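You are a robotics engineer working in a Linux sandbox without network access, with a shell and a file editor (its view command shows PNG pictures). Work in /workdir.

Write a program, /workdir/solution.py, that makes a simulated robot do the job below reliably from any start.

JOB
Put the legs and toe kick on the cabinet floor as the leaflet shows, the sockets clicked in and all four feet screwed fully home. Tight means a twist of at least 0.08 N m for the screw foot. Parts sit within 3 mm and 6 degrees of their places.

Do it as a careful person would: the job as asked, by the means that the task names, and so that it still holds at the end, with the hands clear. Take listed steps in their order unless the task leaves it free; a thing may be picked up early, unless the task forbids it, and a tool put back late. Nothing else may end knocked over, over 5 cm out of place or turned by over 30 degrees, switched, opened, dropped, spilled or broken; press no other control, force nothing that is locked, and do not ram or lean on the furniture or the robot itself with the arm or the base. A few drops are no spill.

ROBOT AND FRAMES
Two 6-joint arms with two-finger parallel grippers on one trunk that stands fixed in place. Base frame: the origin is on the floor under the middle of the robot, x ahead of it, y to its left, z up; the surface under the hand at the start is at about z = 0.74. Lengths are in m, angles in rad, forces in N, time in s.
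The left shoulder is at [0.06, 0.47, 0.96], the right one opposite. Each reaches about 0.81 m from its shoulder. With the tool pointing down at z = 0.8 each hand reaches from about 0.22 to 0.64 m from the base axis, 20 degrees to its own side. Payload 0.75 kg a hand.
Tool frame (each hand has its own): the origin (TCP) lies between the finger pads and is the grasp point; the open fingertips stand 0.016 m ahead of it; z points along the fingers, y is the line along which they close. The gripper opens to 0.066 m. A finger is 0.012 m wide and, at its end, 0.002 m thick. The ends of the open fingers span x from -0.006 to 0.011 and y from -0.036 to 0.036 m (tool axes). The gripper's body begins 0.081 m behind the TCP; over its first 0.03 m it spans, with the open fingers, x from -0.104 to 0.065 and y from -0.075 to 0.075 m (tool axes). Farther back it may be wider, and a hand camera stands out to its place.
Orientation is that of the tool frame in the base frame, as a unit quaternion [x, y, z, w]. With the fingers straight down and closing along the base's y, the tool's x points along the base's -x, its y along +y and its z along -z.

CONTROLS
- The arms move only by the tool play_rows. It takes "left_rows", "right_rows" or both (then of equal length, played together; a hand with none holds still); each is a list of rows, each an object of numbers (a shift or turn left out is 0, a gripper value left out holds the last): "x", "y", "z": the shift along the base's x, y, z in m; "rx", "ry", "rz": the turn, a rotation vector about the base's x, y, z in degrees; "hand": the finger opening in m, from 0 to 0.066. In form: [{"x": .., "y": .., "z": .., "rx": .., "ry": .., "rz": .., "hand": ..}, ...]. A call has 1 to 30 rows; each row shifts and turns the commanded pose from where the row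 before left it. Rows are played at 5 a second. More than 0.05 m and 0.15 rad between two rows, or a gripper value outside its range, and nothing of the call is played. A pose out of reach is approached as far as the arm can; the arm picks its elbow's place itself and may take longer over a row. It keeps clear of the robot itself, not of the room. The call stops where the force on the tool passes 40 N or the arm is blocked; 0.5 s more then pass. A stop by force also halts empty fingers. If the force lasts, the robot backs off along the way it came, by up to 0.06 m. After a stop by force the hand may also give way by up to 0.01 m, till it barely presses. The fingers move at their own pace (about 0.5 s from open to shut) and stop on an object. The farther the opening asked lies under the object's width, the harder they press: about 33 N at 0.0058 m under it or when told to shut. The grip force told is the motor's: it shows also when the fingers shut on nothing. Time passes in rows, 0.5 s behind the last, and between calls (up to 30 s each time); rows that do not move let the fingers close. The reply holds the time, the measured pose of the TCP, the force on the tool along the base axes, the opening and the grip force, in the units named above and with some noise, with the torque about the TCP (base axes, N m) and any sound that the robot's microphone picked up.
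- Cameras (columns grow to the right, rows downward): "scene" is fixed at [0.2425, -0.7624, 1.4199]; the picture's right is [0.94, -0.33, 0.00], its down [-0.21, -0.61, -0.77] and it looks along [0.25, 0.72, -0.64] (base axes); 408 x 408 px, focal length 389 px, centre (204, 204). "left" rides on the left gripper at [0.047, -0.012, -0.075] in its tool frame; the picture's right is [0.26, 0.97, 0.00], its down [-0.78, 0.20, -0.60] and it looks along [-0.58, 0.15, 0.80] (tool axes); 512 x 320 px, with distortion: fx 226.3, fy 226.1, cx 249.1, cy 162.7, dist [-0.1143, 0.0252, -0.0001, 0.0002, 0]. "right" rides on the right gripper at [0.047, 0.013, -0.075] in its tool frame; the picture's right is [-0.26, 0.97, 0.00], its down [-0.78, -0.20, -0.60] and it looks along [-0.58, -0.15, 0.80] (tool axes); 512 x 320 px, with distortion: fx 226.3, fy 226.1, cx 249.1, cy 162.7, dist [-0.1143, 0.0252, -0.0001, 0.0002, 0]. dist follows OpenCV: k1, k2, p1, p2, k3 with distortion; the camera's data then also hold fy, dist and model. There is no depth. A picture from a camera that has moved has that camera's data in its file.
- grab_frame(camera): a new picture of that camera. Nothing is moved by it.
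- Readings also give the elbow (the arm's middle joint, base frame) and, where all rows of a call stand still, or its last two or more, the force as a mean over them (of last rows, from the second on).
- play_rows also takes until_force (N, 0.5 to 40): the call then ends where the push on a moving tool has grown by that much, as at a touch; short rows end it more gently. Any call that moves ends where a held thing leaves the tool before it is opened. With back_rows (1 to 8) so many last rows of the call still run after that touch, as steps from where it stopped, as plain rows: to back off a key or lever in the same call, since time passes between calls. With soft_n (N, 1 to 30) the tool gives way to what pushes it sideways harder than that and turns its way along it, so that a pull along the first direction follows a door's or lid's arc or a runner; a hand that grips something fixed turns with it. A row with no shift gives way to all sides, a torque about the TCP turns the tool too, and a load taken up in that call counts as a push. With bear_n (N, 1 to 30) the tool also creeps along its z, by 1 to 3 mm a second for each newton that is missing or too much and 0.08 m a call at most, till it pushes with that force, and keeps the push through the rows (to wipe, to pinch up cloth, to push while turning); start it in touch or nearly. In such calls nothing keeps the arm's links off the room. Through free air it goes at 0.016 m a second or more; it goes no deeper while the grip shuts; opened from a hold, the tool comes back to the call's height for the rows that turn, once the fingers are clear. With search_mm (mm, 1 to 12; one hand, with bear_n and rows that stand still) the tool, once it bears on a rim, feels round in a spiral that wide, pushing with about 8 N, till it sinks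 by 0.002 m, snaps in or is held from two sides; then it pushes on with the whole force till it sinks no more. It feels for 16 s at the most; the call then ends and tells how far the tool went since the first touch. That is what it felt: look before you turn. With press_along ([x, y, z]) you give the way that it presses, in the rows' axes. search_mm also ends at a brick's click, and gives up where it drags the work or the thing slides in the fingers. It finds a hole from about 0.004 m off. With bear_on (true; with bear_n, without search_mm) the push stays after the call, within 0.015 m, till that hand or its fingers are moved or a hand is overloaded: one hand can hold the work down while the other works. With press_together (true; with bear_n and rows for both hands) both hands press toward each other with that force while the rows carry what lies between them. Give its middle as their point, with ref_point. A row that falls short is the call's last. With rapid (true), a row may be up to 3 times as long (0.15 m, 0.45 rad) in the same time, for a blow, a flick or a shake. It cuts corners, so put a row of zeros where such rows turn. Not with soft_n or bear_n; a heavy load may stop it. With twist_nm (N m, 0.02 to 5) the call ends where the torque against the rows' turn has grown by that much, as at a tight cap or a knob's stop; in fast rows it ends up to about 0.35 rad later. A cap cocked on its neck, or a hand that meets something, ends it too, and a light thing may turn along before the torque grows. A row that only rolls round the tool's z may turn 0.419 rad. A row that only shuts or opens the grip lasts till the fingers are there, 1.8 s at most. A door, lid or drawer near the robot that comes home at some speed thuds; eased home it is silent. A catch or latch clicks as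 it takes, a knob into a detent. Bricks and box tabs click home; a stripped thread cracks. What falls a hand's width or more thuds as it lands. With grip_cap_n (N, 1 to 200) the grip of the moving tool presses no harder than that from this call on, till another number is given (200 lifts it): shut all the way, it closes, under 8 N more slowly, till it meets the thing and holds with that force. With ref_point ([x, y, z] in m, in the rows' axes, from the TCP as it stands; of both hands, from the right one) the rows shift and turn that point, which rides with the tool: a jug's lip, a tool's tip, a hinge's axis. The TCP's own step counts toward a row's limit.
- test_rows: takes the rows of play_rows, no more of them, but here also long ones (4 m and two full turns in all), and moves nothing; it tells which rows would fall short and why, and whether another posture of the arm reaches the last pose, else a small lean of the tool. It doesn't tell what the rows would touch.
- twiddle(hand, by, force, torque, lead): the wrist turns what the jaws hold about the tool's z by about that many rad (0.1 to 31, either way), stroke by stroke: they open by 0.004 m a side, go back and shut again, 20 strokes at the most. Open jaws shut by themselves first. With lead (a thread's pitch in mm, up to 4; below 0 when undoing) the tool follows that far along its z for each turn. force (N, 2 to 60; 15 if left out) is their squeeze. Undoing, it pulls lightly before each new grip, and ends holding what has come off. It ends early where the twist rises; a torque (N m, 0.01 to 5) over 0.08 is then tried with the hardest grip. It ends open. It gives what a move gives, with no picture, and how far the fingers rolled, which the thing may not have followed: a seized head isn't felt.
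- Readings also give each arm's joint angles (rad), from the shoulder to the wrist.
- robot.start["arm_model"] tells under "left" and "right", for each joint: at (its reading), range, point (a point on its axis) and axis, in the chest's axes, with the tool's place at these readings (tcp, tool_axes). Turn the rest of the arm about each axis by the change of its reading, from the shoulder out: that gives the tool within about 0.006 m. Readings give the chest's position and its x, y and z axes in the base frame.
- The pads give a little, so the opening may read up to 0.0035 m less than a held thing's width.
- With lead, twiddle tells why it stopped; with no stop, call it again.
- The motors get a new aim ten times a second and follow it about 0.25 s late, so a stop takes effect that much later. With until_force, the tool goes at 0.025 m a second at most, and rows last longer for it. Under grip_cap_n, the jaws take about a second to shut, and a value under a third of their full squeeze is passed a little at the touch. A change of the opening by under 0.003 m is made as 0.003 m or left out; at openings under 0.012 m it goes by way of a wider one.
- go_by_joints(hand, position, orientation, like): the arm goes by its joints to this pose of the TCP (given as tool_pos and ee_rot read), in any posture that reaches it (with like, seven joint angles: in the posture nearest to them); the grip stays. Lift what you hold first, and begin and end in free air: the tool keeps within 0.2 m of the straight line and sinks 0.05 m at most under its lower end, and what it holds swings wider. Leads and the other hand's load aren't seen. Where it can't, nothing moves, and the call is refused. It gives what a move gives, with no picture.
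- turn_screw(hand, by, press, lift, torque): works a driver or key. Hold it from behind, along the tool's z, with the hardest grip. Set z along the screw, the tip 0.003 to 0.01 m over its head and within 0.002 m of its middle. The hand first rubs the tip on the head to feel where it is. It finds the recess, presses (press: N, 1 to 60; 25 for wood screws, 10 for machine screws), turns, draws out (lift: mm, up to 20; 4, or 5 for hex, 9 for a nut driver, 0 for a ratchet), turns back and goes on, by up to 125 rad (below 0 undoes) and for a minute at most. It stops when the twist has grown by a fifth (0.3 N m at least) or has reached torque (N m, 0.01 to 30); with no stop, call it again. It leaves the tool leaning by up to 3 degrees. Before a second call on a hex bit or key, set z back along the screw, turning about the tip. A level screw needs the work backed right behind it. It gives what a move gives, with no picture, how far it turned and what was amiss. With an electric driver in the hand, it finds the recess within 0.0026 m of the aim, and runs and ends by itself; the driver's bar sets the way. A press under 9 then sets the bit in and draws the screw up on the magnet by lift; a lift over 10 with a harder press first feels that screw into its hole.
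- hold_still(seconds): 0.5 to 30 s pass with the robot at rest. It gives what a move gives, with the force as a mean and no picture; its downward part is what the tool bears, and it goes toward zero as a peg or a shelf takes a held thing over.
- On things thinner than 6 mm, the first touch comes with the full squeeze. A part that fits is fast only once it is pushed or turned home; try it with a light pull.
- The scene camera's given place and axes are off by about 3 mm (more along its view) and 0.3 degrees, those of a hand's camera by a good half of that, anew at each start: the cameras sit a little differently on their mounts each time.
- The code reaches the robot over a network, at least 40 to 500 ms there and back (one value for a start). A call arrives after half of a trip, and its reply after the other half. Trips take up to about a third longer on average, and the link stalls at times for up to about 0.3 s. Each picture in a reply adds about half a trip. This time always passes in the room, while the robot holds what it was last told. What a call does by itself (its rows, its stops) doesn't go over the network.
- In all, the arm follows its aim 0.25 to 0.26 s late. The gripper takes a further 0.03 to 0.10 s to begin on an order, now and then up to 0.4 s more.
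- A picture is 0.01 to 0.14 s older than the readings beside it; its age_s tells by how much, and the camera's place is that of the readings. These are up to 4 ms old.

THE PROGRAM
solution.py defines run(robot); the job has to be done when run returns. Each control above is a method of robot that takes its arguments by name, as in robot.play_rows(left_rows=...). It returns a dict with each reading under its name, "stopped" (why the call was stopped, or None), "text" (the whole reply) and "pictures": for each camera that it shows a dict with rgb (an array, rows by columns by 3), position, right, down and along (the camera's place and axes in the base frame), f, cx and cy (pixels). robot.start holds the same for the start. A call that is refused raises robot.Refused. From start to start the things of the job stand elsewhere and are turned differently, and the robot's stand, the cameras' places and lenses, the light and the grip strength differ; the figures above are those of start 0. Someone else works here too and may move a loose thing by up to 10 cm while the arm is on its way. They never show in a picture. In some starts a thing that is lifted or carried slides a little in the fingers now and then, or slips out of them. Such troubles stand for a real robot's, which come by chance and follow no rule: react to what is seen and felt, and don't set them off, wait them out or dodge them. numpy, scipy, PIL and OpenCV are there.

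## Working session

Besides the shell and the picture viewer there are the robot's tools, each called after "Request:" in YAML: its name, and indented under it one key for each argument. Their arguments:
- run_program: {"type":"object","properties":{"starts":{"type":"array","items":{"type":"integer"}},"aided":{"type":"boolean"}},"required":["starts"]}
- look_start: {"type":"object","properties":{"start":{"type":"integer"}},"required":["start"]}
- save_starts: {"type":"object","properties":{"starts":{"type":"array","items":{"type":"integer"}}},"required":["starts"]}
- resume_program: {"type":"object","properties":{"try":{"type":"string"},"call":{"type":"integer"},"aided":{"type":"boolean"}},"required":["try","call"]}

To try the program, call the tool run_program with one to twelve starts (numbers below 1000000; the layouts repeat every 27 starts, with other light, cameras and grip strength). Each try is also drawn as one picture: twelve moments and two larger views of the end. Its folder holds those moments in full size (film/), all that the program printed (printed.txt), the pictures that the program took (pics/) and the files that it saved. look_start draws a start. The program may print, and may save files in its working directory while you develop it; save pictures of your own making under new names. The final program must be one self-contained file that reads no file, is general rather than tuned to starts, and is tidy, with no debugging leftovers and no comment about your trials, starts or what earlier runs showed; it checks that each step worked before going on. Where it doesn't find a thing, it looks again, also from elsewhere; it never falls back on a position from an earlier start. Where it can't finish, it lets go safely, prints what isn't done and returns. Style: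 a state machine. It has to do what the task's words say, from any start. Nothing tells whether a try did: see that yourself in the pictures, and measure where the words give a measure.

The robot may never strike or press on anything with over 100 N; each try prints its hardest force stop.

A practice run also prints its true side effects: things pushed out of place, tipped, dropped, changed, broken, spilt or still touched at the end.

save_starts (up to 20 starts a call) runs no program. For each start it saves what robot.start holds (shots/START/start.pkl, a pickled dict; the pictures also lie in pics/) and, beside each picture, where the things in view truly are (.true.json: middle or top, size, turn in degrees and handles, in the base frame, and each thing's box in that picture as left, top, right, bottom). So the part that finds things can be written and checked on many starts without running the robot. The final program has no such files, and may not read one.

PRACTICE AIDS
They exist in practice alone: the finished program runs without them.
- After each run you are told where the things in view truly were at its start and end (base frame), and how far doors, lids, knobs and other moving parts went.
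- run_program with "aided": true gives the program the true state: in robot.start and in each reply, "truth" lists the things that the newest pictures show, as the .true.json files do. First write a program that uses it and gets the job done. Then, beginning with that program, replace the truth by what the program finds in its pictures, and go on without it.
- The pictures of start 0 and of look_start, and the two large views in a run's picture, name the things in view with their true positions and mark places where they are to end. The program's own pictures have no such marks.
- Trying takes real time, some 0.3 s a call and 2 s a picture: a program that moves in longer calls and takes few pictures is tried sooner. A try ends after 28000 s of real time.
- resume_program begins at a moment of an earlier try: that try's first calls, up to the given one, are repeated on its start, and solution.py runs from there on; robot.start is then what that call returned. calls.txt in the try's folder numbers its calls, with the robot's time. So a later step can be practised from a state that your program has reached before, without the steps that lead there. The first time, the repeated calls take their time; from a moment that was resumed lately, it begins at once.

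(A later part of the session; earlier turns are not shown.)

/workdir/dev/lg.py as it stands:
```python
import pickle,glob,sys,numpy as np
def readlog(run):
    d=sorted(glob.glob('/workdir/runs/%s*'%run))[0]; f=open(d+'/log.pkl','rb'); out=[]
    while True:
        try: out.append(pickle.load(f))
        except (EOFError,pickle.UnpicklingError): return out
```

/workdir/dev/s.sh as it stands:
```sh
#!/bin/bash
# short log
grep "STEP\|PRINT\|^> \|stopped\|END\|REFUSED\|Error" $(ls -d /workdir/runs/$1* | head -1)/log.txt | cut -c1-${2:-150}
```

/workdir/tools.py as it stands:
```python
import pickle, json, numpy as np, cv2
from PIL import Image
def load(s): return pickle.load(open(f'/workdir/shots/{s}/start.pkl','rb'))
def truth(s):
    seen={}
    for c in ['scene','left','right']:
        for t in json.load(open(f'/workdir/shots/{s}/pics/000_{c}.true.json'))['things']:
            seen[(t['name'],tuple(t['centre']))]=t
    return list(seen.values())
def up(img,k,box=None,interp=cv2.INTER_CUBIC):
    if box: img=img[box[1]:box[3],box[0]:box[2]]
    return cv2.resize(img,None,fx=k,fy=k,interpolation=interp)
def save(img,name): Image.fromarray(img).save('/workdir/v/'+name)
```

```bash
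cd /workdir && cat src/70_skills.py
```

```text
# ---------------------------------------------------------------- skills

# Looks at the floor for the calibration: height, tilt, spin, lean.
FLOOR_LOOKS = ((1.05, 10, 0), (1.02, 15, 75), (1.0, 25, 150), (0.94, 0, 30), (0.92, 25, 0), (0.98, 10, -20, 20),
               (1.02, 15, -75), (1.0, 25, -150))
# Looks at an arm's own half of the table: spot, height, tilt, spin.
TABLE_LOOKS = (((0.42, 0.03), 1.05, 10, 0), ((0.62, 0.12), 1.03, 10, -45), ((0.64, 0.30), 1.02, 0, 0),
               ((0.62, 0.44), 1.02, 0, 50), ((0.40, 0.42), 1.04, -15, 0), ((0.38, 0.28), 1.02, 0, 60))
OTHER_LOOKS = (((0.66, 0.0), 1.02, 20, 20), ((0.70, 0.22), 1.0, 10, 70), ((0.56, 0.50), 1.02, 0, -70),
               ((0.32, 0.50), 1.02, -10, -60), ((0.30, 0.12), 1.02, 0, 90))
TABLE_SPOTS = lattice(np.arange(0.2, 0.8, 0.004), np.arange(-0.62, 0.62, 0.004), [TABLE])
FLOOR_DOUBT = (0.004, 0.004, 0.001, 0.004, 0.004, 0.02)
# Offsets to try in turn where a thing does not go in.
SEARCH = [0.0004 * max(n - 1, 0) * rot_z(2.4 * n)[0] for n in range(8)]
KICK_SLANT = 0.07
ROLL_RANGE = 2.8
SCREWING_HEIGHT = FOOT.height + 0.002
TIGHT = 0.1


class Worker:
    """The two arms, the scene as they know it, and what they can do in it."""

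    def __init__(self, robot):
        self.robot, self.scene = robot, Scene()
        self.arms = [Arm(robot, "left"), Arm(robot, "right")]
        self.origin = None   # poses of the tool and of the carried thing when that was taken

    # ------------------------------------------------------------ getting about

    def other(self, arm):
        return self.arms[arm is self.arms[0]]

    def travel(self, arm, goal, opening=OPEN):
        """Take a hand and its load to a pose, clear of all known things."""
        things = self.scene.things() if self.scene.floor else []
        for _ in range(5):
            if arm.adrift:
                arm.engage()
            path = route(arm, goal, things, 0.016 if arm.carried else 0.03)
            if not arm.follow(path, rest=1, hand=None if arm.carried else opening):
                return
        raise Trouble(f"the {arm.name} arm is held up")

    def park(self, arm):
        rest = arm.stance(np.array([0.3, 0.42 * arm.side, 1.02]))
        if length(arm.pose.p - rest.p) > 0.06:
            self.travel(arm, rest)

    def use(self, arm):
        self.park(self.other(arm))

    def approach(self, arm, tool, up):
        """The last way down to a grasp."""
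        arm.move(tool.shifted(0.012 * up), step=0.012)
        arm.move(tool, step=0.006, rest=1)
        if arm.settle(tool, within=0.0015) > 0.004:
            raise Trouble(f"the {arm.name} hand did not get to its grasp")

    def grip(self, arm, shape, tool, up=UP):
        """Go to a grasp and shut the fingers; if they catch on something wider, try a little higher."""
        opening = arm.opening
        for rise in (0, 0.004):
            self.approach(arm, tool.shifted(rise * up), up)
            arm.set_fingers(0.0)
            if abs(arm.opening - shape.grip_width) < 0.004:
                return
            if arm.opening < shape.grip_width:
                break
            arm.set_fingers(min(opening, OPEN))
        raise Trouble(f"the {arm.name} hand missed the {shape.name}")

    def let_go(self, arm):
        arm.carried = None
        arm.set_fingers(KICK_OPENING if arm.opening < 0.02 else OPEN)
        path = next(filter(None, (arm.line(arm.pose, over(arm.pose, HOVER * share)) for share in (1, 0.6, 0.3))), [])
        arm.follow(path, rest=1)

    # ------------------------------------------------------------ looking

    def look(self, arm):
        return View(arm, self.robot.grab_frame(camera=arm.name)["pictures"][arm.name])

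    def look_round(self, looks):
        views = []
        for arm in sorted(self.arms, key=lambda arm: abs(arm.pose.p[1])):
            self.use(arm)
            for (x, y), *angles in looks:
                self.travel(arm, arm.viewpoint((x, y * arm.side), *angles))
                views.append(self.look(arm))
        return views

    def calibrate(self):
        """Look at the floor in many postures and work out the errors of both arms."""
        sightings, floor = [], None
        for arm in self.arms:
            self.use(arm)
            for angles in FLOOR_LOOKS:
                target = [0.41, 0, 0] if floor is None else floor.p
                self.travel(arm, arm.viewpoint(target + 0.03 * arm.side * np.array([0, 1, 0]), *angles))
                view = self.look(arm)
                guess = floor if sightings and sightings[-1][0].arm is arm else spot_floor([view])
                fit = fit_floor(view, guess)
                if fit.share > 0.7 and fit.count > 60:
                    sightings.append((view, fit))
                    floor = calibrate(self.arms, sightings, guess if floor is None else floor)
            if sum(view.arm is arm for view, _ in sightings) < len(FLOOR_LOOKS) - 2:
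                raise Trouble("the cabinet floor was not seen well")
        views = [view for view, _ in sightings]
        for view in views:
            view.update()
        self.scene.floor = Thing(FLOOR, floor)
        behind = (floor @ FLOOR.skin)[:, 0].max()
        self.scene.rack = Thing(RACK, upright(behind + 0.002, floor.p[1]))
        return views

    def take_stock(self, views=()):
        """Find the floor, the toe kick and all loose parts; what is missing is sought from elsewhere."""
        views = list(views)
        for looks in (TABLE_LOOKS, OTHER_LOOKS):
            views += self.look_round(looks)
            if self.read_scene(views):
                return
        self.note_fallen_feet(views)

    def note_fallen_feet(self, views):
        """A foot on its rim shows poorly from afar; what is most like one is noted, for a look from close by."""
        scene = self.scene
        missing = len(scene.open_holes(FOOT)) - sum(thing.shape is FOOT for thing in scene.loose)
        others = scene.built() + scene.movable()
        scene.loose += spot_parts(FOOT, views, others, self.table_spots(FOOT_REACH - 0.04), missing, 0.22, 0.15)

    def table_spots(self, reach):
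        spots = self.scene.supports(TABLE_SPOTS)
        return spots[np.min([reach_to(arm, spots) for arm in self.arms], 0) < reach]

    def read_scene(self, views):
        """Bring the scene up to date from these pictures; tells whether everything was found."""
        scene = self.scene
        scene.table = scene.table or spot_table(views)
        for guess in (lambda: scene.floor.pose, lambda: spot_floor(views)):
            scene.floor.pose = guess()
            sights = floor_sights(views, scene.floor.pose, scene.built(), [])
            fit = Fit(sights, scene.floor.pose, LEVEL_TWISTS, (0.01, 0.01, 0.05), (8, 5, 3, 2))
            if fit.share > 0.55:
                scene.floor.pose = fit.pose
                break
        else:
            return False
        complete, scene.kick, scene.loose = True, None, []
        if not scene.kick_hung and not scene.open_holes(LEG):
            scene.kick_hung = spot_hung_kick(scene.floor.pose @ KICK_SEAT, views) is not None
        if not scene.kick_hung:
            pose = spot_kick(views, scene.built())
            scene.kick, complete = pose and Thing(KICK, pose), pose is not None
        for (below, part), hole in product(zip(PARTS, PARTS[1:]), range(4)):
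            if (below, hole) in scene.placed and spot_parts(part, views, [], scene.mounted(part, hole).pose.p[None], 1):
                scene.placed.add((part, hole))
        in_holes = [scene.mounted(SOCKET, hole).pose.p + 0.004 * UP for hole in scene.open_holes(SOCKET)]
        others = scene.built() + scene.movable()
        for part in PARTS:
            spots = np.vstack([self.table_spots(FOOT_REACH if part is FOOT else np.inf)] + in_holes)
            wanted = len(scene.open_holes(part))
            found = spot_parts(part, views, others, spots, wanted)
            scene.loose += found
            complete &= len(found) == wanted
        return complete

    def see_floor(self, view):
        """The floor's pose as this view has it, which is what counts for the hand that took it."""
        scene = self.scene
        fit = fit_floor(view, scene.floor.pose, scene.built(), scene.movable(), FLOOR_DOUBT)
        if fit.share < 0.6 or fit.count < 25:
            raise Trouble("the cabinet floor is not where it was")
        scene.floor.pose = level(fit.pose)
        return fit.pose

    def see_loose(self, view, thing):
        """Find a loose part from close by; returns how far it is from where it was thought to be."""
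        part, known, others = thing.shape, thing.pose, self.scene.built() + self.scene.movable(but=thing)
        under = np.r_[(known @ part.head)[:2], thing.skin[:, 2].min()]
        spots = under + lattice(*[np.arange(-0.024, 0.025, 0.002)] * 2, [0])
        if part is FOOT:
            found = [foot_at_rest(seen.pose, self.scene.support(seen.pose.p), view, others)
                     for seen in spot_parts(part, [view], others, spots, 1, 0.15, 0.15)]
        else:
            found = [seen.pose for seen in spot_parts(part, [view], others, spots, 1, 0.2)]
        if not any(found):
            raise Trouble(f"the {part.name} is not where it was")
        thing.pose = found[0]
        if length(thing.pose.R[:, 2] - known.R[:, 2]) > 0.25:
            raise Surprise(f"a {part.name} lies otherwise than was thought")
        shift = thing.pose @ part.head - known @ part.head
        thing.pose = known.shifted(shift)
        return length(shift)

    def see_carried(self, view):
        carried = view.arm.carried
        pose = fit_carried(view, carried)
        if pose is None:
            raise Trouble(f"the {carried.shape.name} sits badly in the hand")
        carried.pose = pose

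    def check_surroundings(self, view, place):
        """Make sure that no unknown part stands near a place."""
        spots = self.scene.supports(place + lattice(*[np.arange(-0.06, 0.061, 0.004)] * 2, [0]))
        for part in PARTS:
            if spot_parts(part, [view], self.scene.built() + self.scene.movable(), spots, 1):
                raise Trouble(f"a {part.name} has been moved")

    # ------------------------------------------------------------ small parts

    def pick(self, arm, thing, tool):
        scene, grasp = self.scene, thing.pose.inverse @ tool
        self.use(arm)
        for _ in range(3):
            self.travel(arm, lookout(thing.pose @ grasp))
            view = self.look(arm)
            if self.see_loose(view, thing) < 0.008:
                break
            if effort(arm, thing.pose @ grasp, OPEN, scene.things(but=thing)) == np.inf:
                raise Trouble(f"the {thing.shape.name} needs another grasp")
        self.check_surroundings(view, thing.pose.p)
        if (thing.pose @ grasp).R[2, 2] > -0.95:
            self.travel(arm, over(thing.pose @ grasp, 0.03))
        self.grip(arm, thing.shape, thing.pose @ grasp)
        scene.loose.remove(thing)
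        arm.carried = Thing(thing.shape, arm.pose.inverse @ thing.pose)
        self.origin = thing.pose @ grasp, thing.pose
        arm.move(over(arm.pose, 0.02), step=0.01)

    def presenting(self, arm, place):
        """The tool pose that stands the carried part at a place, turned no more than needed."""
        part = arm.pose @ arm.carried.pose
        return Pose(place.p, matrix_of(np.cross(part.R[:, 2], place.R[:, 2])) @ part.R) @ arm.carried.pose.inverse

    def set_down(self, arm, tool, place, checked=True):
        self.travel(arm, over(tool, 0.02))
        view = self.look(arm)
        if checked:
            self.see_carried(view)
            view.cover(Thing(arm.carried.shape, view.tool @ arm.carried.pose))
            self.check_surroundings(view, place.p)
        else:
            arm.carried.pose = fit_carried(view, arm.carried) or arm.carried.pose
        tool, part = self.presenting(arm, place), arm.carried.shape
        arm.move(over(tool, 0.008), step=0.008, rest=1)
        arm.lower(over(tool, -0.003), arm.carried.pose.p)
        self.let_go(arm)
        self.scene.loose.append(Thing(part, place))

    def move_part(self, thing, arm, pick, rest):
        place = rest @ pick.inverse @ thing.pose
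        self.pick(arm, thing, pick)
        self.set_down(arm, rest, place)

    def seating(self, arm, part, hole, grasp):
        """The tool pose that holds a part in its seat, turned so that the camera looks across the floor."""
        scene = self.scene
        cost, tool = best_turn(arm, scene.mounted(part, hole).pose, grasp, scene.things(but_hole=hole),
                               scene.floor.pose.R @ unit(HOLES[hole]))
        if cost == np.inf:
            raise Trouble(f"the seat of a {part.name} is out of reach")
        return tool

    def beside(self, arm, tool):
        """A pose near one over a socket, where a black leg is not seen against the black socket."""
        poses = [tool @ Pose(shift) for shift in ([-0.05, 0, 0], [0, 0.06, 0], [0, -0.06, 0], [-0.03, 0, -0.09])]
        poses = [pose for pose in poses if arm.chain.joints(pose, ELBOW_STRETCHED) is not None]
        return max(poses + [tool], key=lambda pose: min(gap(pose @ arm.body, self.scene.things()), 0.02))

    def insert(self, arm, hole):
        """Put the carried part into its seat over a hole; a socket is pressed until it clicks."""
        scene, part = self.scene, arm.carried.shape
        seat, depth = scene.seat(part, hole), SEAT_DEPTH[part]
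        above = over(self.seating(arm, part, hole, arm.carried.pose.inverse), depth + 0.018)
        for offset in SEARCH:
            if part is LEG:
                self.travel(arm, self.beside(arm, above))
                self.see_carried(self.look(arm))
            self.travel(arm, above)
            view = self.look(arm)
            if part is not LEG:
                self.see_carried(view)
            view.cover(Thing(part, view.tool @ arm.carried.pose))
            tool, tip = self.presenting(arm, self.see_floor(view) @ seat).shifted(offset), arm.carried.pose.p
            arm.move(over(tool, depth + 0.010), step=0.008, rest=1)
            arm.settle(over(tool, depth + 0.007), tip, tries=2)
            if self.push_home(arm, tool, arm.lower(tool, tip)):
                break
            arm.press(0)
            arm.move(over(tool, depth + 0.016), step=0.008, rest=1)
        else:
            raise Trouble(f"the {part.name} does not go in")
        arm.press(0)
        scene.placed.add((part, hole))
        self.let_go(arm)
        self.check_seated(arm, part, hole)

    def push_home(self, arm, tool, left):
        """Press the carried part down what is left of its way; tells whether it got there."""
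        part = arm.carried.shape
        if part is SOCKET:
            arm.heard = ""
            for force in (10, 18, 25, 31):
                if arm.press(force) or "snap" in arm.heard:
                    break
            return "snap" in arm.heard
        if left > SEAT_DEPTH[part] - 0.004:
            return False
        arm.press(5)
        return arm.pose.p[2] - tool.p[2] < 0.004

    def check_seated(self, arm, part, hole):
        """Look whether a part is in its seat, if need be also from farther off."""
        scene, here = self.scene, arm.pose
        for spin in (None, 0, 70):
            if spin is not None:
                self.travel(arm, arm.viewpoint(scene.floor.pose @ (0.6 * HOLES[hole]), 1.02, 10, spin))
            view = self.look(arm)
            seat = self.see_floor(view) @ scene.seat(part, hole)
            fit = fit_part(part, seat, [view], scene.built(but_hole=hole), (0.002, 0.002, 0.004))
            if fit.share > 0.42 and length(fit.pose.p - seat.p) < 0.005:
                return None if spin is None else self.travel(arm, here)
        if part is not SOCKET and not scene.turned[hole]:
            scene.placed.remove((part, hole))
        raise Trouble(f"the {part.name} is not in its seat")

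    def is_home(self, views, hole):
        """Whether these views, placed true to the floor, show a foot at its full depth."""
        seat = self.scene.mounted(FOOT, hole).pose
        fit = best_fit(fit_part(FOOT_HEAD, over(seat, rise), views, spread=(0.0005, 0.0005, 0.005))
                       for rise in (0, THREAD_LENGTH))
        return fit.share > 0.4 and (fit.pose.p - seat.p)[2] < 0.003

    def screw(self, arm, hole):
        """Turn a foot home, stroke by stroke. It is pressed down so that its leg does not turn along."""
        scene = self.scene
        self.use(arm)
        above = over(self.seating(arm, FOOT, hole, part_grasp(FOOT)))
        self.travel(arm, above)
        self.check_seated(arm, FOOT, hole)
        for _ in range(8):
            arm.roll(-ROLL_RANGE)
            seat = scene.mounted(FOOT, hole).pose
            fit = fit_part(FOOT, seat, [self.look(arm)])
            if fit.share < 0.5:
                raise Trouble("a foot is not in its seat")
            shift, lean = (fit.pose.p - seat.p) * [1, 1, 0], matrix_of(np.cross(UP, arm.pose.R[:, 2]))
            scene.floor.pose = scene.floor.pose.shifted(shift)
            self.grip(arm, FOOT, Pose(seat.p + shift + SCREWING_HEIGHT * UP, lean @ arm.pose.R))
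            tight = self.stroke(arm, hole)
            self.let_go(arm)
            arm.engage()
            if tight:
                self.travel(arm, above)
                self.check_seated(arm, FOOT, hole)
                scene.tight.add(hole)
                return
        raise Trouble("a foot does not get tight")

    def stroke(self, arm, hole):
        """Turn the gripped foot as far as the wrist goes; tells whether it has become tight.

        Past the thread's end each stroke presses harder, since the leg must be turning along.
        """
        turned, begin = self.scene.turned, arm.q[5]
        force = np.interp(turned[hole] - THREAD_TURN, [-2, 0, 12], [17, 21, 28])
        stopped = arm.turn_pressing(force, [ROLL_RANGE - 0.5], TIGHT)
        turned[hole] += arm.q[5] - begin
        tight = "torque" in (stopped or "") and turned[hole] > THREAD_TURN - 0.5
        if tight:
            arm.turn_pressing(max(force, 21), np.linspace(arm.q[5], min(arm.q[5] + 0.6, ROLL_RANGE), 12), 1.25 * TIGHT)
        arm.press(0)
        return tight

    # ------------------------------------------------------------ the floor

    def lead_floor(self, arm, hole, grasp, way):
        """Slide and turn the floor by a socket that is clicked in, for as long as it keeps to the way."""
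        scene = self.scene
        self.use(arm)
        self.travel(arm, over(scene.floor.pose @ grasp))
        expected = scene.floor.pose
        seen = self.see_floor(self.look(arm))
        if length(seen.p - expected.p) > 0.01:
            raise Trouble("the cabinet floor has been moved")
        self.grip(arm, SOCKET, seen @ grasp)
        lift = (arm.pose.p[2] + 0.001 - (way[0] @ grasp).p[2]) * UP
        pivot = Pose(HOLES[hole])
        for first in range(0, len(way), 6):
            path = [arm.chain.solve((pose @ grasp).shifted(lift)) for pose in way[first:first + 6]]
            stopped = arm.follow(path, rest=2)
            view, expected, fits = self.look(arm), level(arm.pose @ grasp.inverse), []
            for slip in np.arange(-3, 4) * 0.06:
                scene.floor.pose = expected @ pivot @ Pose([0, 0, 0], rot_z(slip)) @ pivot.inverse
                fits.append(fit_floor(view, scene.floor.pose, scene.built(), spread=FLOOR_DOUBT))
            scene.floor.pose = level(best_fit(fits).pose)
            if stopped or length(scene.floor.pose.p - expected.p) > 0.015:
                break
        arm.press(0)
        self.let_go(arm)
        self.see_floor(self.look(arm))

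    # ------------------------------------------------------------ the toe kick

    def grip_kick(self, arm, grasp):
        scene, kick = self.scene, self.scene.kick
        self.use(arm)
        up, others = kick.pose.R @ (-grasp.R[:, 2] if by_ring(grasp) else UP), scene.built() + scene.loose
        views, guesses = [], [kick.pose]
        for pose in (arm.viewpoint(kick.pose @ (grasp.p * [0.6, 0, 0]), 0.98, 10, -20),
                     (kick.pose @ grasp).shifted(HOVER * up)):
            self.travel(arm, pose, kick_opening(grasp) if views else OPEN)
            views.append(self.look(arm))
            fit = fit_kick(guesses, views[-1:], others)
            if fit.share < 0.5:
                raise Trouble("the toe kick is not where it was")
            lengthwise = (fit.pose.inverse @ fit_kick([fit.pose], views, others).pose.p)[0]
            kick.pose = fit.pose @ Pose([lengthwise, 0, 0])
            guesses.append(kick.pose)
        self.grip(arm, RINGS if by_ring(grasp) else KICK, kick.pose @ grasp, up)

    def pick_kick(self, arm, grasp, held):
        self.grip_kick(arm, grasp)
        if self.scene.floor.distance(self.scene.kick.pose.p) > 0.02:
            self.origin = None, self.scene.kick.pose
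        self.scene.kick, arm.carried = None, Thing(KICK, held.inverse)
        arm.move(over(arm.pose, 0.05), step=0.01)

    def slide_kick(self, arm, grasp, held, way):
        kick = self.scene.kick
        self.grip_kick(arm, grasp)
        slid, rest = (kick.pose @ way[0].inverse @ pose for pose in way[-2:])
        stopped = arm.move(over(arm.pose.shifted(slid.p - kick.pose.p), 0.001), step=0.01, rest=2)
        if held is not grasp:
            arm.move(over(rest @ held, 0.004), step=0.005, rest=1)
            arm.lower(over(rest @ held, -0.008), np.zeros(3))
        kick.pose = level(arm.pose @ held.inverse)
        self.let_go(arm)
        if stopped:
            raise Trouble("the toe kick does not slide")

    def stand_kick(self, arm, place):
        self.origin = tool, _ = place @ arm.carried.pose.inverse, place
        self.travel(arm, over(tool, 0.06))
        arm.move(over(tool, 0.02), step=0.008, rest=1)
        arm.lower(over(tool, -0.01), arm.carried.pose.p)
        self.let_go(arm)
        self.scene.kick = Thing(KICK, place)

    def watch(self, watcher, held=()):
        """Two views of the front legs from the side, placed true to the floor."""
        scene, views = self.scene, []
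        for post in sorted(watching_posts(scene, watcher), key=lambda post: length(post.p - watcher.pose.p)):
            if length(watcher.pose.p - post.p) > 0.02:
                self.travel(watcher, post)
            view = self.look(watcher)
            view.cover(Thing(hand_shape(KICK.grip_width), self.other(watcher).pose))
            floor = fit_floor(view, scene.floor.pose, scene.built(), scene.loose + list(held), FLOOR_DOUBT)
            if floor.share < 0.6:
                raise Trouble("the cabinet floor is not where it was")
            view.pose = scene.floor.pose @ floor.pose.inverse @ view.pose
            views.append(view)
        return views

    def watch_kick(self, arm):
        """The pose of the carried toe kick, as the other hand sees it."""
        swings = [arm.pose @ Pose([0, 0, 0], rot_y(swing)) @ arm.carried.pose for swing in both_ways([0, 0.08, 0.16])]
        fit = fit_raised_kick(swings, self.watch(self.other(arm), [Thing(KICK, arm.pose @ arm.carried.pose)]))
        if fit.share < 0.5:
            raise Trouble("the toe kick sits badly in the hand")
        arm.carried.pose = arm.pose.inverse @ fit.pose
        return fit.pose

    def hang_kick(self, arm):
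        """Lower the carried toe kick over the front legs, aslant, so that its rings go on one by one."""
        scene = self.scene
        seat = scene.floor.pose @ KICK_SEAT
        tops = seat @ RING_MOUTHS + KICK_RISE * UP

        def tool(ring, first):
            """The tool pose that puts a ring's mouth on its leg, the first ring being the lower."""
            R = seat.R @ rot_y(KICK_SLANT * np.sign(RING_MOUTHS[first, 0]))
            return Pose(tops[ring] - R @ RING_MOUTHS[ring], R) @ arm.carried.pose.inverse

        first = reach_to(arm, tops).argmin()
        self.travel(arm, over(tool(first, first), 0.02))
        tries = {0: iter(SEARCH), 1: iter(SEARCH)}
        while not (on := (self.watch_kick(arm) @ RING_MOUTHS - tops)[:, 2] < -0.003).all():
            first = on.argmax() if on.any() else first
            ring = 1 - first if on.any() else first
            offset = next(tries[ring], None)
            if offset is None:
                raise Trouble("the toe kick does not go over the legs")
            goal, tip = tool(ring, first).shifted(offset), arm.carried.pose @ RING_MOUTHS[ring]
            if (arm.pose @ tip - tops[ring])[2] < 0.004:
                arm.move(over(arm.pose, 0.006), step=0.004, rest=1)
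            arm.move(over(goal, 0.009), step=0.008, rest=1)
            arm.settle(over(goal, 0.007), tip, tries=2)
            arm.lower(over(goal, -0.008), tip)
        self.seat_kick(arm)

    def seat_kick(self, arm):
        """Bring the toe kick down its legs; after each look it is set upright and centred anew."""
        scene = self.scene
        seat = scene.floor.pose @ KICK_SEAT
        for _ in range(4):
            goal, height = seat @ arm.carried.pose.inverse, (arm.pose @ arm.carried.pose.p - seat.p)[2]
            arm.move(over(goal, np.clip(height, 0.008, KICK_RISE - 0.02)), step=0.004, rest=1)
            arm.lower(over(goal, -0.003), arm.carried.pose.p, 0.007)
            if kick_miss(seat, self.watch_kick(arm)) < 0.0018:
                break
        arm.press(5)
        arm.press(0)
        scene.kick_hung = True
        self.let_go(arm)

    def check_kick(self):
        """Look whether the toe kick is all the way down its legs; if not, take it again and seat it."""
        scene = self.scene
        seat = scene.floor.pose @ KICK_SEAT
        watcher = min(self.arms, key=lambda arm: min(length(post.p - arm.pose.p)
                                                     for post in watching_posts(scene, arm)))
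        self.use(watcher)
        pose = spot_hung_kick(seat, self.watch(watcher))
        if pose is None:
            scene.kick_hung = False
            raise Trouble("the toe kick is not on the legs")
        scene.kick_down = kick_miss(seat, pose) < 0.0026
        if not scene.kick_down:
            (_, arm, grasp), local = hanging_grasps(scene, self.arms)[0], scene.floor.pose.inverse @ pose
            self.use(arm)
            self.travel(arm, over(pose @ grasp), KICK_OPENING)
            self.grip(arm, KICK, self.see_floor(self.look(arm)) @ local @ grasp)
            scene.kick_hung, arm.carried = False, Thing(KICK, grasp.inverse)
            self.seat_kick(arm)
```

```bash
cd /workdir && cat src/60_plan.py
```

```text
# ---------------------------------------------------------------- planning

HOVER = 0.055          # how high the hand stands over a grasp to look at it
EASY_REACH = 0.555     # from the shoulder, for work with the fingers straight down
FOOT_REACH = 0.765     # a foot that is farther off cannot be had
TRUNK_ROOM = 0.2       # how far ahead a wrist stays when it works down at the table
LEAST_GAP = 0.006
OVER_PARTS = TABLE + 0.125   # an empty hand at this height clears any standing part, known or not
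KICK_OPENING = 0.036
STRAINED = 10.0        # the effort of a stretched arm, which is a last resort


class Scene:
    """What is known to be where."""

    def __init__(self):
        self.table = self.rack = self.floor = self.kick = None
        self.loose = []
        self.placed = set()       # (part, hole) that are in their place
        self.turned = [0.0] * 4   # how far each foot has been screwed
        self.tight = set()        # holes whose foot is tight
        self.kick_hung = self.kick_down = False   # it is on the legs; it was seen to be all the way down

    def seat(self, part, hole):
        """Where a part sits over a hole, in the floor's frame."""
        sunk = THREAD_LENGTH * min(self.turned[hole] / THREAD_TURN, 1) if part is FOOT else 0
        return Pose(HOLES[hole] + (SEAT_HEIGHT[part] - sunk) * UP)

    def mounted(self, part, hole):
        return Thing(part, self.floor.pose @ self.seat(part, hole))

    def built(self, but_hole=None):
        """All that is on the floor already."""
        parts = [self.mounted(part, hole) for part, hole in product(PARTS, range(4))
                 if (part, hole) in self.placed and hole != but_hole]
        return parts + [Thing(KICK, self.floor.pose @ KICK_SEAT)] * self.kick_hung

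    def movable(self, but=None):
        return [thing for thing in self.loose + [self.kick] if thing is not None and thing is not but]

    def things(self, but=None, but_hole=None):
        return [self.floor] + self.built(but_hole) + self.movable(but)

    def within_table(self, points):
        """How far points are from the table's edges."""
        return -self.table.distance(points)

    def support(self, spots):
        """The spots at the height of what lies under them: the floor or the table."""
        on_floor = (abs(self.floor.pose.inverse @ spots) < FLOOR_HALF)[..., :2].all(-1, keepdims=True)
        return spots * [1, 1, 0] + (TABLE + FLOOR_THICKNESS * on_floor) * UP

    def supports(self, spots):
        """Where things can stand: those spots that lie over the floor or the table."""
        spots = self.support(spots)
        return spots[(spots[:, 2] > TABLE) | (self.within_table(spots) > 0)]

    def open_holes(self, part):
        return [hole for hole in range(4) if (part, hole) not in self.placed]


def gap(points, things):
    """The least distance from these points to the table and the things."""
    points = points.reshape(-1, 3)
    least, points = points[:, 2].min() - TABLE, points[points[:, 2] < TABLE + 0.17]
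    for thing in things:
        near = points[length(points[:, :2] - thing.pose.p[:2]) < thing.shape.radius + 0.04]
        least = min(least, thing.distance(near).min(initial=0.04))
    return least


def backed(tool, distance):
    return tool @ Pose([0, 0, -distance])


def over(tool, height=HOVER):
    return tool.shifted(height * UP)


def lookout(tool):
    """Where the hand stands back from a grasp, so that its camera sees the spot past the fingers."""
    excess = max(np.pi - tool.lean - np.radians(50), 0)
    return backed(Pose(tool.p, matrix_of(excess * unit(np.cross(UP, tool.R[:, 2]))) @ tool.R), HOVER + 0.06 * excess)


def reach_to(arm, points):
    return length((points - arm.chain.shoulder.p)[..., :2])


def effort(arm, tool, opening, things):
    """How awkward it is to come to a tool pose from above; inf if impossible."""
    q = arm.chain.joints(tool, ELBOW_LEAST)
    if q is None or q[1] > SHOULDER_MOST or q[4] < WRIST_LEAST:
        return np.inf
    poses = [tool, over(tool, HOVER / 2), over(tool, 0.07), lookout(tool)]
    if any(arm.chain.joints(pose) is None or backed(pose, WRIST_TO_TCP).p[0] < TRUNK_ROOM for pose in poses[2:]):
        return np.inf
    room = gap(np.array([pose @ hand_shape(opening).skin for pose in poses]), things)
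    if room < LEAST_GAP:
        return np.inf
    strain = 5 * max(0.95 - q[2], 0) + STRAINED * (q[2] < ELBOW_STRETCHED)
    return strain + 0.3 * abs(q[3]) + 0.1 * abs(q[5]) + 100 * max(0.018 - room, 0)


def part_grasp(part, tilt=0.0, short=0.0):
    """A tool pose in the part's frame, the fingers tilted from its axis about their closing line.

    Stopping short, to take the part's top with the very tips, gains a little reach.
    """
    grasp = Pose(part.grip_height * UP, rot_y(-tilt) @ DOWN)
    return backed(Pose((part.height - 0.008) * UP, grasp.R), short) if short else grasp


def best_turn(arm, place, grasp, things, facing=None):
    """(effort, tool pose) for the best turn of a grasp about a round part's axis.

    facing is the side on which the camera is best placed.
    """
    away, options = place.p - arm.chain.shoulder.p, []
    for turn in TURNS + np.arctan2(away[1], away[0]) - (place @ grasp).yaw:
        tool = place @ Pose([0, 0, 0], rot_z(turn)) @ grasp
        cost = effort(arm, tool, OPEN, things)
        options.append((cost + (0 if facing is None else 1 - facing @ tool.R[:, 0]), tool))
    return min(options, key=lambda option: option[0])


def part_picks(arms, thing, things):
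    """Ways to take a standing part, as (arm, tool pose), the steepest first."""
    strained = []
    for short, tilt in product((0, 0.01, 0.013, 0.016), np.radians([0, 15, 25, 35, 45, 51, 55, 59, 62, 65])):
        for arm in sorted(arms, key=lambda arm: reach_to(arm, thing.pose.p)):
            cost, tool = best_turn(arm, thing.pose, part_grasp(thing.shape, tilt, short), things)
            if cost < STRAINED and short < 0.012:
                yield arm, tool
            elif cost < np.inf:
                strained.append((cost % STRAINED + 200 * short, arm, tool))
    yield from (option[1:] for option in sorted(strained, key=lambda option: option[0]))


def fallen_picks(arms, thing, things):
    """(effort, arm, tool pose) for taking a fallen foot across its head, near its centre of weight."""
    axis, picks = thing.pose.R[:, 2], []
    turns = np.arctan2(axis[1], axis[0]) + TURNS[::12 if on_its_side(thing.pose) else 2]
    for arm, turn, tilt, short in product(arms, turns, np.radians(np.arange(-45, 56, 5)), (0.008, 0.016)):
        tool = backed(Pose(thing.pose @ (0.022 * UP), rot_z(turn) @ rot_y(-tilt) @ DOWN), short)
        if (cost := effort(arm, tool, OPEN, things) + 200 * short) < np.inf:
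            picks.append((cost, arm, tool))
    return picks


def raisings(arms, thing, things):
    """(arm, tool pose to pick, grasp at the spot to set down) that bring a fallen foot toward standing."""
    picks, axis = fallen_picks(arms, thing, things), thing.pose.R[:, 2]
    for rest in thing.shape.rests:
        options = []
        for (cost, arm, tool), sign in product(picks, (-1, 1)):
            closing = sign * tool.R[:, 1]
            grasp = rest @ Pose(thing.pose.p, np.c_[np.cross(closing, axis), closing, axis]).inverse @ tool
            if rest.lean < thing.pose.lean + 0.1 and (grasp @ hand_shape(OPEN).skin)[:, 2].min() > 1.5 * LEAST_GAP:
                options.append((cost + (np.pi - grasp.lean) ** 2, arm, tool, grasp))
        yield from (option[1:] for option in sorted(options, key=lambda option: option[0])[:4])


def resting_places(scene, things):
    """Spots on the table or the floor where a small part can stand with room around it."""
    spots = lattice(np.arange(0.24, 0.59, 0.01), np.arange(-0.51, 0.52, 0.01), [TABLE])
    spots = spots[scene.within_table(spots) > 0.045]
    local = scene.floor.pose.inverse @ spots
    beyond = (abs(local) - FLOOR_HALF)[:, :2].max(1)
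    on_floor = (beyond < -0.025) & (length(local[:, None] - HOLES).min(1) > 0.042)
    spots[on_floor, 2] += FLOOR_THICKNESS
    spots = spots[on_floor | (beyond > 0.045)]
    for thing in things + [scene.rack]:
        if thing is not scene.floor:
            spots = spots[np.min([thing.distance(spots + z * UP) for z in (0.002, 0.03)], 0) > 0.045]
    return spots


def plan_rest(scene, arm, thing, grasp, taker, toward, keep_out=()):
    """Where an arm should stand a part so that the taker can grasp it from straight above."""
    things = scene.things(but=thing)
    spots = resting_places(scene, things + list(keep_out))
    gained = WRIST_TO_TCP * length(grasp.R[:2, 2])
    spots = spots[(reach_to(taker, spots) < EASY_REACH) & (reach_to(arm, spots) < EASY_REACH + gained)]
    strain = sum(4 * abs(reach_to(a, spots) - 0.5) for a in {arm, taker})
    for spot in spots[np.argsort(length(spots - toward) + strain)][:80:2]:
        cost, tool = best_turn(arm, Pose(spot), grasp, things)
        if cost < 1.5 and best_turn(taker, Pose(spot), part_grasp(thing.shape), things)[0] < 1.5:
            return tool
    return None


def plan_move(scene, arms, thing, taker=None, toward=None, keep_out=()):
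    """(arm, tool pose to pick, tool pose to set down) that bring a part within the taker's easy reach."""
    things = scene.things(but=thing)
    picks = ((arm, pick, thing.pose.inverse @ pick) for arm, pick in islice(part_picks(arms, thing, things), 4))
    if not stands(thing.pose):   # it is first stood up near where it lies
        picks, taker, toward = raisings(arms, thing, things), None, None
    for arm, pick, grasp in picks:
        rest = plan_rest(scene, arm, thing, grasp, taker or arm, thing.pose.p if toward is None else toward, keep_out)
        if rest is not None:
            return arm, pick, rest
    return None


def in_the_way(scene, arms, thing):
    """The loose things that keep the hands from a part, and the room that a hand needs there."""
    for _, tool in part_picks(arms, thing, [scene.floor] + scene.built()):
        hands = [Thing(hand_shape(OPEN), pose) for pose in (tool, over(tool), lookout(tool))]
        points = np.array([hand.skin for hand in hands])
        room = Thing(Shape("room", [Box(points.min((0, 1)), points.max((0, 1)))]), Pose([0, 0, 0]))
        return [other for other in scene.movable(but=thing) if gap(points, [other]) < LEAST_GAP], [room]
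    return [], []


def worst_reach(arms, floor):
    return np.min([reach_to(arm, floor @ HOLES) for arm in arms], 0).max()


def floor_way(start, goal):
    """Poses of the floor on its way to a goal: first slid, then turned."""
    way = start.way_to(goal)
    slides = np.linspace(0, 1, 2 + int(length(way[:3]) / 0.01))[1:]
    turns = np.linspace(0, 1, 2 + int(length(way[3:]) / 0.05))[1:]
    return [start.nudged(way * np.repeat([a, b], 3)) for a, b in [(a, 0) for a in slides] + [(1, b) for b in turns]]


def plan_floor(scene, arms):
    """(way, things that block it) to a pose of the floor where all of its holes are in easy reach."""
    start, options = scene.floor.pose, []
    for x, y, lean, yaw in product(np.arange(0.35, 0.42, 0.005), np.arange(-0.08, 0.081, 0.01),
                                   np.radians([-10, -5, 0, 5, 10]), (-np.pi / 2, np.pi / 2)):
        goal = upright(x, y, yaw=yaw + lean)
        reach, turn = worst_reach(arms, goal), abs(wrap(goal.yaw - start.yaw))
        if reach < EASY_REACH - 0.005 and scene.within_table(goal @ HOLES).min() > 0.025:
            cost = 40 * max(reach - 0.53, 0) + 2 * length(goal.p - start.p) + turn + abs(lean) + (yaw > 0)
            options.append((cost, goal))
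    standing = [thing for thing in scene.movable() if thing.pose.p[2] < TABLE + 0.009] + [scene.rack]
    needed = [min(scene.floor.distance(thing.skin).min() - 0.002, 0.02) for thing in standing]
    best = (np.inf, None, None)
    for cost, goal in sorted(options, key=lambda option: option[0]):
        if cost >= best[0]:
            break
        way = floor_way(start, goal)
        blockers = [thing for thing, least in zip(standing, needed)
                    if FLOOR.distance(np.array([pose.inverse @ thing.skin for pose in way])).min() < least]
        if scene.rack not in blockers and cost + 0.6 * len(blockers) < best[0]:
            best = (cost + 0.6 * len(blockers), way, blockers)
    return best[1:]


def plan_handle(scene, arms, way):
    """(arm, hole, grasp in the floor's frame) of a socket by which the floor can be led along a way."""
    options = []
    for arm, hole, turn in product(arms, range(4), TURNS):
        if (SOCKET, hole) in scene.placed:
            grasp = scene.seat(SOCKET, hole) @ Pose([0, 0, 0], rot_z(turn)) @ part_grasp(SOCKET)
            costs = [effort(arm, scene.floor.pose @ grasp, OPEN, scene.things(but_hole=hole))]
            costs += [effort(arm, pose @ grasp, OPEN, scene.movable()) for pose in way[::-3]]
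            if max(costs) < np.inf:
                rolls = [arm.chain.solve(pose @ grasp)[5] for pose in [scene.floor.pose] + way]
                if abs(np.diff(rolls)).max() < 1:
                    options.append((max(costs) + 1 - unit(HOLES[hole]) @ grasp.R[:, 0], arm, hole, grasp))
    return min(options, key=lambda option: option[0])[1:] if options else None


def kick_grasp(along, tilt, flip=0.0, lean=0.0):
    """A tool pose on the board's top edge: tilted in the board's plane, leaning out of it.

    A leaning hand goes deeper, since the edge comes down as the board turns in line with the fingers.
    """
    height = (KICK.height - 0.012) * (1 + np.cos(lean)) / 2
    return Pose([along, 0, height], rot_x(lean) @ rot_y(-tilt) @ rot_z(flip) @ DOWN)


def ring_grasp(ring, slope, spin, flip):
    """A tool pose across one of the rings, sloping from its axis away from the board."""
    return Pose(RINGS.pieces[ring].middle, rot_z(spin) @ rot_x(-slope) @ rot_z(np.pi / 2 + flip) @ DOWN)


def by_ring(grasp):
    return grasp.p[1] > RING_OFFSET / 2


def kick_opening(grasp):
    """On the board it is narrow, to stay clear of the rings, but wider for a hand that leans."""
    return OPEN if by_ring(grasp) else round(KICK_OPENING + 0.03 * abs(grasp.R[1, 2]), 3)


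def kick_effort(arm, pose, grasp, things):
    tool = pose @ grasp
    body = tool @ np.vstack([piece.skin for piece in hand_shape(KICK_OPENING).pieces[4:]])
    if arm.chain.joints(tool) is None or gap(body, [Thing(KICK, pose)]) < LEAST_GAP:
        return np.inf
    return effort(arm, tool, kick_opening(grasp), things + [Thing(BOARD if by_ring(grasp) else RINGS, pose)])


def hanging_grasps(scene, arms):
    """(effort, arm, grasp) for the balanced grasps by which the toe kick can be lowered over the legs."""
    seat, things = scene.floor.pose @ KICK_SEAT, scene.things(but=scene.kick)
    options = [(kick_effort(arm, seat, grasp, things) + abs(tilt), arm, grasp) for arm in arms
               for tilt, flip in product(np.radians(np.arange(-40, 41, 10)), (0, np.pi))
               for grasp in [kick_grasp(0, tilt, flip)]]
    return sorted([option for option in options if option[0] < np.inf], key=lambda option: option[0])


def plan_hanging(scene, grasps, pose):
    """The best of these (effort, arm, grasp) that also takes the toe kick from a pose."""
    things = scene.things(but=scene.kick)
    options = [(cost + kick_effort(arm, pose, grasp, things), arm, grasp) for cost, arm, grasp in grasps]
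    return min([option for option in options if option[0] < 3], key=lambda option: option[0], default=None)


def kick_picks(scene, arms, alongs, leans):
    """(effort, arm, grasp, grasp once the board has come in line with the fingers), the best first."""
    picks, things = [], scene.things(but=scene.kick)
    for arm, along, tilt, flip, lean in product(arms, both_ways(alongs), np.radians(np.arange(-60, 61, 10)),
                                                (0, np.pi), np.radians(both_ways(leans))):
        grasp = kick_grasp(along, tilt, flip, lean)
        cost = kick_effort(arm, scene.kick.pose, grasp, things) + 12 * abs(along) + abs(tilt) + 12 * lean ** 2
        if cost < np.inf:
            picks.append((cost, arm, grasp, kick_grasp(along, tilt, flip) if abs(lean) > 0.1 else grasp))
    return sorted(picks, key=lambda pick: pick[0])


def ring_picks(scene, arms):
    """The same for taking the toe kick by one of its rings, where its top edge cannot be had."""
    picks, things = [], scene.things(but=scene.kick)
    for arm, ring, slope, spin, flip in product(arms, (0, 1), np.radians([30, 45, 60]),
                                                np.radians(both_ways([0, 15, 30])), (0, np.pi)):
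        grasp = ring_grasp(ring, slope, spin, flip)
        cost = kick_effort(arm, scene.kick.pose, grasp, things) + abs(spin) + slope
        if cost < np.inf:
            picks.append((cost, arm, grasp, grasp))
    return sorted(picks, key=lambda pick: pick[0])


def plan_kick_slide(scene, picks):
    """(effort, arm, grasp, grasp once shut, way) that draws the toe kick lengthwise, by its end, to an arm's side.

    The way's last pose lies so much nearer that the hand can stand the board upright there.
    """
    fixed = [scene.floor] + scene.built()
    for cost, arm, grasp, held in picks:
        outward, shoulder = unit(grasp.p * [1, 0, 0]), scene.kick.pose.inverse @ arm.chain.shoulder.p
        way = [scene.kick.pose @ Pose(outward * step) for step in np.arange(0, shoulder @ outward - 0.19, 0.01)]
        if len(way) < 4 or any(kick_effort(arm, pose, grasp, fixed) == np.inf for pose in way[::-3]):
            continue
        for nearer in np.arange(0, 0.1, 0.01):
            rest = way[-1] @ Pose([0, np.sign(shoulder[1]) * nearer, 0])
            if nearer and gap(over(rest, 0.02) @ KICK.skin, fixed + [scene.rack]) < LEAST_GAP:
                break
            if scene.within_table(rest @ KICK.skin).min() > 0.02 and (
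                    held is grasp or kick_effort(arm, rest, held, fixed) < STRAINED):
                return cost + 1, arm, grasp, held, way + [rest]
    return None


def plan_kick_move(scene, arms, picks, keep_out):
    """(arm, grasp, grasp once shut, resting pose, things in the way) to carry the toe kick into easy reach."""
    kick, fixed, options = scene.kick, [scene.floor] + scene.built(), []
    grasps = hanging_grasps(scene, arms)
    for x, y, yaw in product(np.arange(0.28, 0.6, 0.015), np.arange(-0.45, 0.46, 0.03), TURNS):
        pose = upright(x, y, yaw=yaw)
        ends = pose @ KICK.skin[[0, len(KICK.pieces[0].skin) - 1]]
        reach = min(reach_to(arm, pose.p) for arm in arms)
        if scene.within_table(ends).min() > 0.03 and ends[:, 0].max() < 0.64 and reach < 0.66:
            options.append((3 * length(pose.p - kick.pose.p) + 0.4 * abs(wrap(yaw - kick.pose.yaw))
                            + 8 * max(reach - 0.55, 0), pose))
    best = (np.inf,)
    for cost, pose in sorted(options, key=lambda option: option[0]):
        if cost >= best[0]:
            break
        skin = pose @ KICK.skin
        if min(thing.distance(skin).min() for thing in [scene.floor, scene.rack, *keep_out]) < 0.016:
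            continue
        blockers = [thing for thing in scene.loose if thing.distance(skin).min() < 0.02]
        others = fixed + [thing for thing in scene.loose if thing not in blockers]
        cost += 1.5 * len(blockers)
        if cost >= best[0] or min(thing.distance(skin).min() for thing in fixed) < 0.016:
            continue
        setting = [(extra - picks[0][0] + kick_effort(arm, pose, held, others), arm, grasp, held)
                   for extra, arm, grasp, held in picks[:4]]
        extra, arm, grasp, held = min(setting, key=lambda option: option[0])
        if cost + extra < best[0]:
            cost += extra + min([more + kick_effort(taker, pose, final, others) for more, taker, final in grasps],
                                default=0)
            if cost < best[0]:
                best = (cost, arm, grasp, held, pose, blockers)
    return best[1:] or None


def watching_posts(scene, arm):
    """Two tool poses, on the arm's own side of the floor, from which its camera sees the front legs."""
    middle, posts = scene.floor.pose @ HOLES[:2].mean(0) + [0, 0.05 * arm.side, 0], []
    for bearing in np.radians([65, 115]):
        away = np.array([np.cos(bearing), arm.side * np.sin(bearing), 0])
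        place = middle * [1, 1, 0] + 0.23 * away + 0.98 * UP
        posts.append(Pose(place, rot_z(np.arctan2(-away[1], -away[0])) @ rot_y(-0.6) @ DOWN))
    return posts


def route(arm, goal, things, margin):
    """Joint paths (up, across, down) that take the hand and its load to a goal, as low as is clear."""
    start, chain, body = arm.pose, arm.chain, arm.body

    def raised(pose, z):
        inward = unit((chain.shoulder.p - pose.p) * [1, 1, 0])
        for pull in np.arange(0, 0.15, 0.005):
            higher = pose.shifted(max(z - pose.p[2], 0) * UP + pull * inward)
            if chain.joints(higher, ELBOW_ON_THE_WAY) is not None:
                return higher
        return pose

    def room(path):
        return gap(np.array([chain.pose(q) @ body for q in path]), things)

    def shaft(low, high):
        shares = np.linspace(0, 1, 2 + int(length(high.p - low.p) / 0.02))
        return [chain.solve(low.nudged(low.way_to(high) * share)) for share in shares]

    best = (-np.inf, None)
    for z in np.arange(min(start.p[2], goal.p[2]) if arm.carried else OVER_PARTS, 1.07, 0.012):
        up, down = shaft(start, raised(start, z)), shaft(goal, raised(goal, z))[::-1]
        level = list(np.linspace(up[-1], down[0], 2 + int(abs(down[0] - up[-1]).max() / 0.05)))
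        spare = min(room(level) - margin, room(up) - min(margin, room(up[:1]) - 0.003),
                    room(down) - min(margin, room(down[-1:]) - 0.003))
        best = max(best, (spare, up[1:] + up[-1:] * 2 + level[1:] + level[-1:] * 2 + down[1:]), key=lambda b: b[0])
        if spare >= 0:
            break
    if best[0] < LEAST_GAP - margin:
        raise Trouble(f"the {arm.name} hand has no clear way")
    return best[1]
```

```bash
cd /workdir && dev/s.sh 065_start91 150 | head -60; cat dev/replay.py
```

```text
STEP CALIBRATE call 0 t0 cpu0
> take_stock [16] #46
STEP SOCKETS call 76 t253 cpu13
> pick L socket@<[356.6 351.8 739.5] y0.0 l0.0> <[356.6 351.8 779.5] y158.5 l0.0> #76
> insert L 0 #83
STEP SOCKETS call 98 t299 cpu14
> pick L socket@<[635.7 292.9 739.4] y0.0 l0.0> <[635.7 292.9 779.4] y148.0 l15.0> #98
> set_down L <[380. -20. 798.] y123.2 l15.0> <[380. -20. 758.] y-24.9 l0.0> #108
STEP SOCKETS call 116 t332 cpu14
> pick R socket@<[380. -20. 758.] y-24.9 l0.0> <[380. -20. 798.] y-125.6 l0.0> #116
> insert R 1 #125
STEP SOCKETS call 137 t374 cpu15
> pick R leg@<[ 423.6 -112.3  738.8] y0.0 l0.0> <[ 423.6 -112.3  808.8] y-135.7 l0.0> #137
PRINT SOCKETS: the leg is not where it was
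STEP RECOVER call 139 t379 cpu15
> take_stock #143
STEP SOCKETS call 171 t473 cpu18
> pick R leg@<[ 423.1 -111.7  739. ] y0.0 l0.0> <[ 423.1 -111.7  809. ] y-135.6 l0.0> #171
PRINT SOCKETS: the leg is not where it was
STEP RECOVER call 175 t491 cpu18
> take_stock #179
STEP SOCKETS call 207 t585 cpu22
> pick R leg@<[ 423.2 -111.7  739.1] y0.0 l0.0> <[ 423.2 -111.7  809.1] y-135.6 l0.0> #207
PRINT SOCKETS: the leg is not where it was
STEP RECOVER call 211 t603 cpu23
> take_stock #215
STEP SOCKETS call 243 t698 cpu27
> pick R leg@<[ 423.3 -111.9  738.9] y0.0 l0.0> <[ 423.3 -111.9  808.9] y-135.6 l0.0> #243
PRINT SOCKETS: the leg is not where it was
STEP RECOVER call 247 t716 cpu27
> take_stock #251
STEP SOCKETS call 279 t811 cpu31
> pick R leg@<[ 423.2 -112.   739.1] y0.0 l0.0> <[ 423.2 -112.   809.1] y-135.6 l0.0> #279
PRINT SOCKETS: the leg is not where it was
STEP RECOVER call 283 t830 cpu32
> take_stock #287
STEP SOCKETS call 315 t924 cpu35
> pick R leg@<[ 422.9 -111.6  739.1] y0.0 l0.0> <[ 422.9 -111.6  809.1] y-135.6 l0.0> #315
PRINT SOCKETS: the leg is not where it was
STEP RECOVER call 319 t943 cpu36
> take_stock #323
STEP SOCKETS call 351 t1037 cpu39
> pick R leg@<[ 423.2 -111.9  739.3] y0.0 l0.0> <[ 423.2 -111.9  809.3] y-135.6 l0.0> #351
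PRINT SOCKETS: the leg is not where it was
STEP RECOVER call 355 t1056 cpu40
> take_stock #359
STEP SOCKETS call 387 t1150 cpu43
> pick R leg@<[ 422.9 -111.7  739.5] y0.0 l0.0> <[ 422.9 -111.7  809.5] y-135.6 l0.0> #387
PRINT SOCKETS: the leg is not where it was
STEP RECOVER call 391 t1168 cpu44
> take_stock #395
STEP SOCKETS call 423 t1262 cpu48
> pick R leg@<[ 423.2 -111.8  739.2] y0.0 l0.0> <[ 423.2 -111.8  809.2] y-135.6 l0.0> #423
PRINT SOCKETS: the leg is not where it was
STEP RECOVER call 427 t1281 cpu48
> take_stock #431
STEP SOCKETS call 459 t1375 cpu52
> pick R leg@<[ 423.2 -111.6  739.3] y0.0 l0.0> <[ 423.2 -111.6  809.3] y-135.6 l0.0> #459
PRINT SOCKETS: the leg is not where it was
STEP RECOVER call 463 t1394 cpu52
"""helpers: job,view = at(RUN, call) rebuilds the scene of the last checkpoint before a call and the view taken at that call"""
import sys,glob,pickle,os,numpy as np,cv2
sys.path[:0]=['/workdir/dev','/workdir']
from lg import readlog
from tools import *
np.set_printoptions(precision=1,suppress=True,linewidth=190)
exec(compile(''.join(open(f).read()+'\n' for f in sorted(glob.glob('/workdir/src/*.py'))),'src','exec'))
_h=open('/workdir/dev/harness.py').read()
exec(_h[_h.index('_SH = '):_h.index('_LOG =')]); exec(_h[_h.index('def _P('):_h.index('def _traced')])
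_logs={}
def logof(run):
    if run not in _logs: _logs[run]=readlog(run)
    return _logs[run]
def startof(run):
    s=dict(logof(run)[0][3])
    if len(s.get('pictures',{}))<3: s['pictures']=load(int(sorted(glob.glob('/workdir/runs/%s*'%run))[0].split('start')[-1]))['pictures']
    return s
def at(run,call):
    d=sorted(glob.glob('/workdir/runs/%s*'%run))[0]; n0,ck=[c for c in pickle.load(open(d+'/ck.pkl','rb')) if c[0]<call][-1]
    class R: start=startof(run)
    job=Job(R); restore(job,ck); view=None
    for name,n,k,r in logof(run)[1:]:
        if n<=n0 or n>call: continue
        if name=='grab_frame':
            if k['camera']!='scene':
                view=View(job.arms[k['camera']=='right'],r['pictures'][k['camera']]); view.truth=r.get('truth'); view.n=n
        else:
            job.arms['right_rows' in k or k.get('hand')=='right'].note(r)
    return job,view
def draw(v,items,g=.6,k=2,im=None):
    im=(255*np.clip(v.colour/2.6,0,1)**g).astype(np.uint8) if im is None else im; im=up(im,k)
    for sh,po in items:
        P,N=sh.outline(po.inverse@v.pose.p)
        for u in v.pixels(po@P):
            if abs(u).max()<2000: cv2.circle(im,tuple(np.round(((u+.5)*k-.5)*4).astype(int).tolist()),4,(255,0,0),-1,cv2.LINE_AA,2)
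    return im
def grid(ims,n,k=1):
    ims=list(ims)
    while len(ims)%n: ims.append(ims[0]*0)
    im=np.vstack([np.hstack(ims[i:i+n]) for i in range(0,len(ims),n)]); save(cv2.resize(im,None,fx=k,fy=k,interpolation=cv2.INTER_AREA) if k!=1 else im,'a.png')
fmt=_fmt
def stock(run,call):
    """job and the views of the take_stock that begins at that call (first round)"""
    cs=[n for name,n,k,r in logof(run)[1:] if name=='grab_frame' and n>call][:12]
    job,_=at(run,cs[0]); vs=[]
    for c in cs:
        _,v=at(run,c); v.arm=job.arms[v.arm.name=='right']; vs.append(v)
    return job,vs
```

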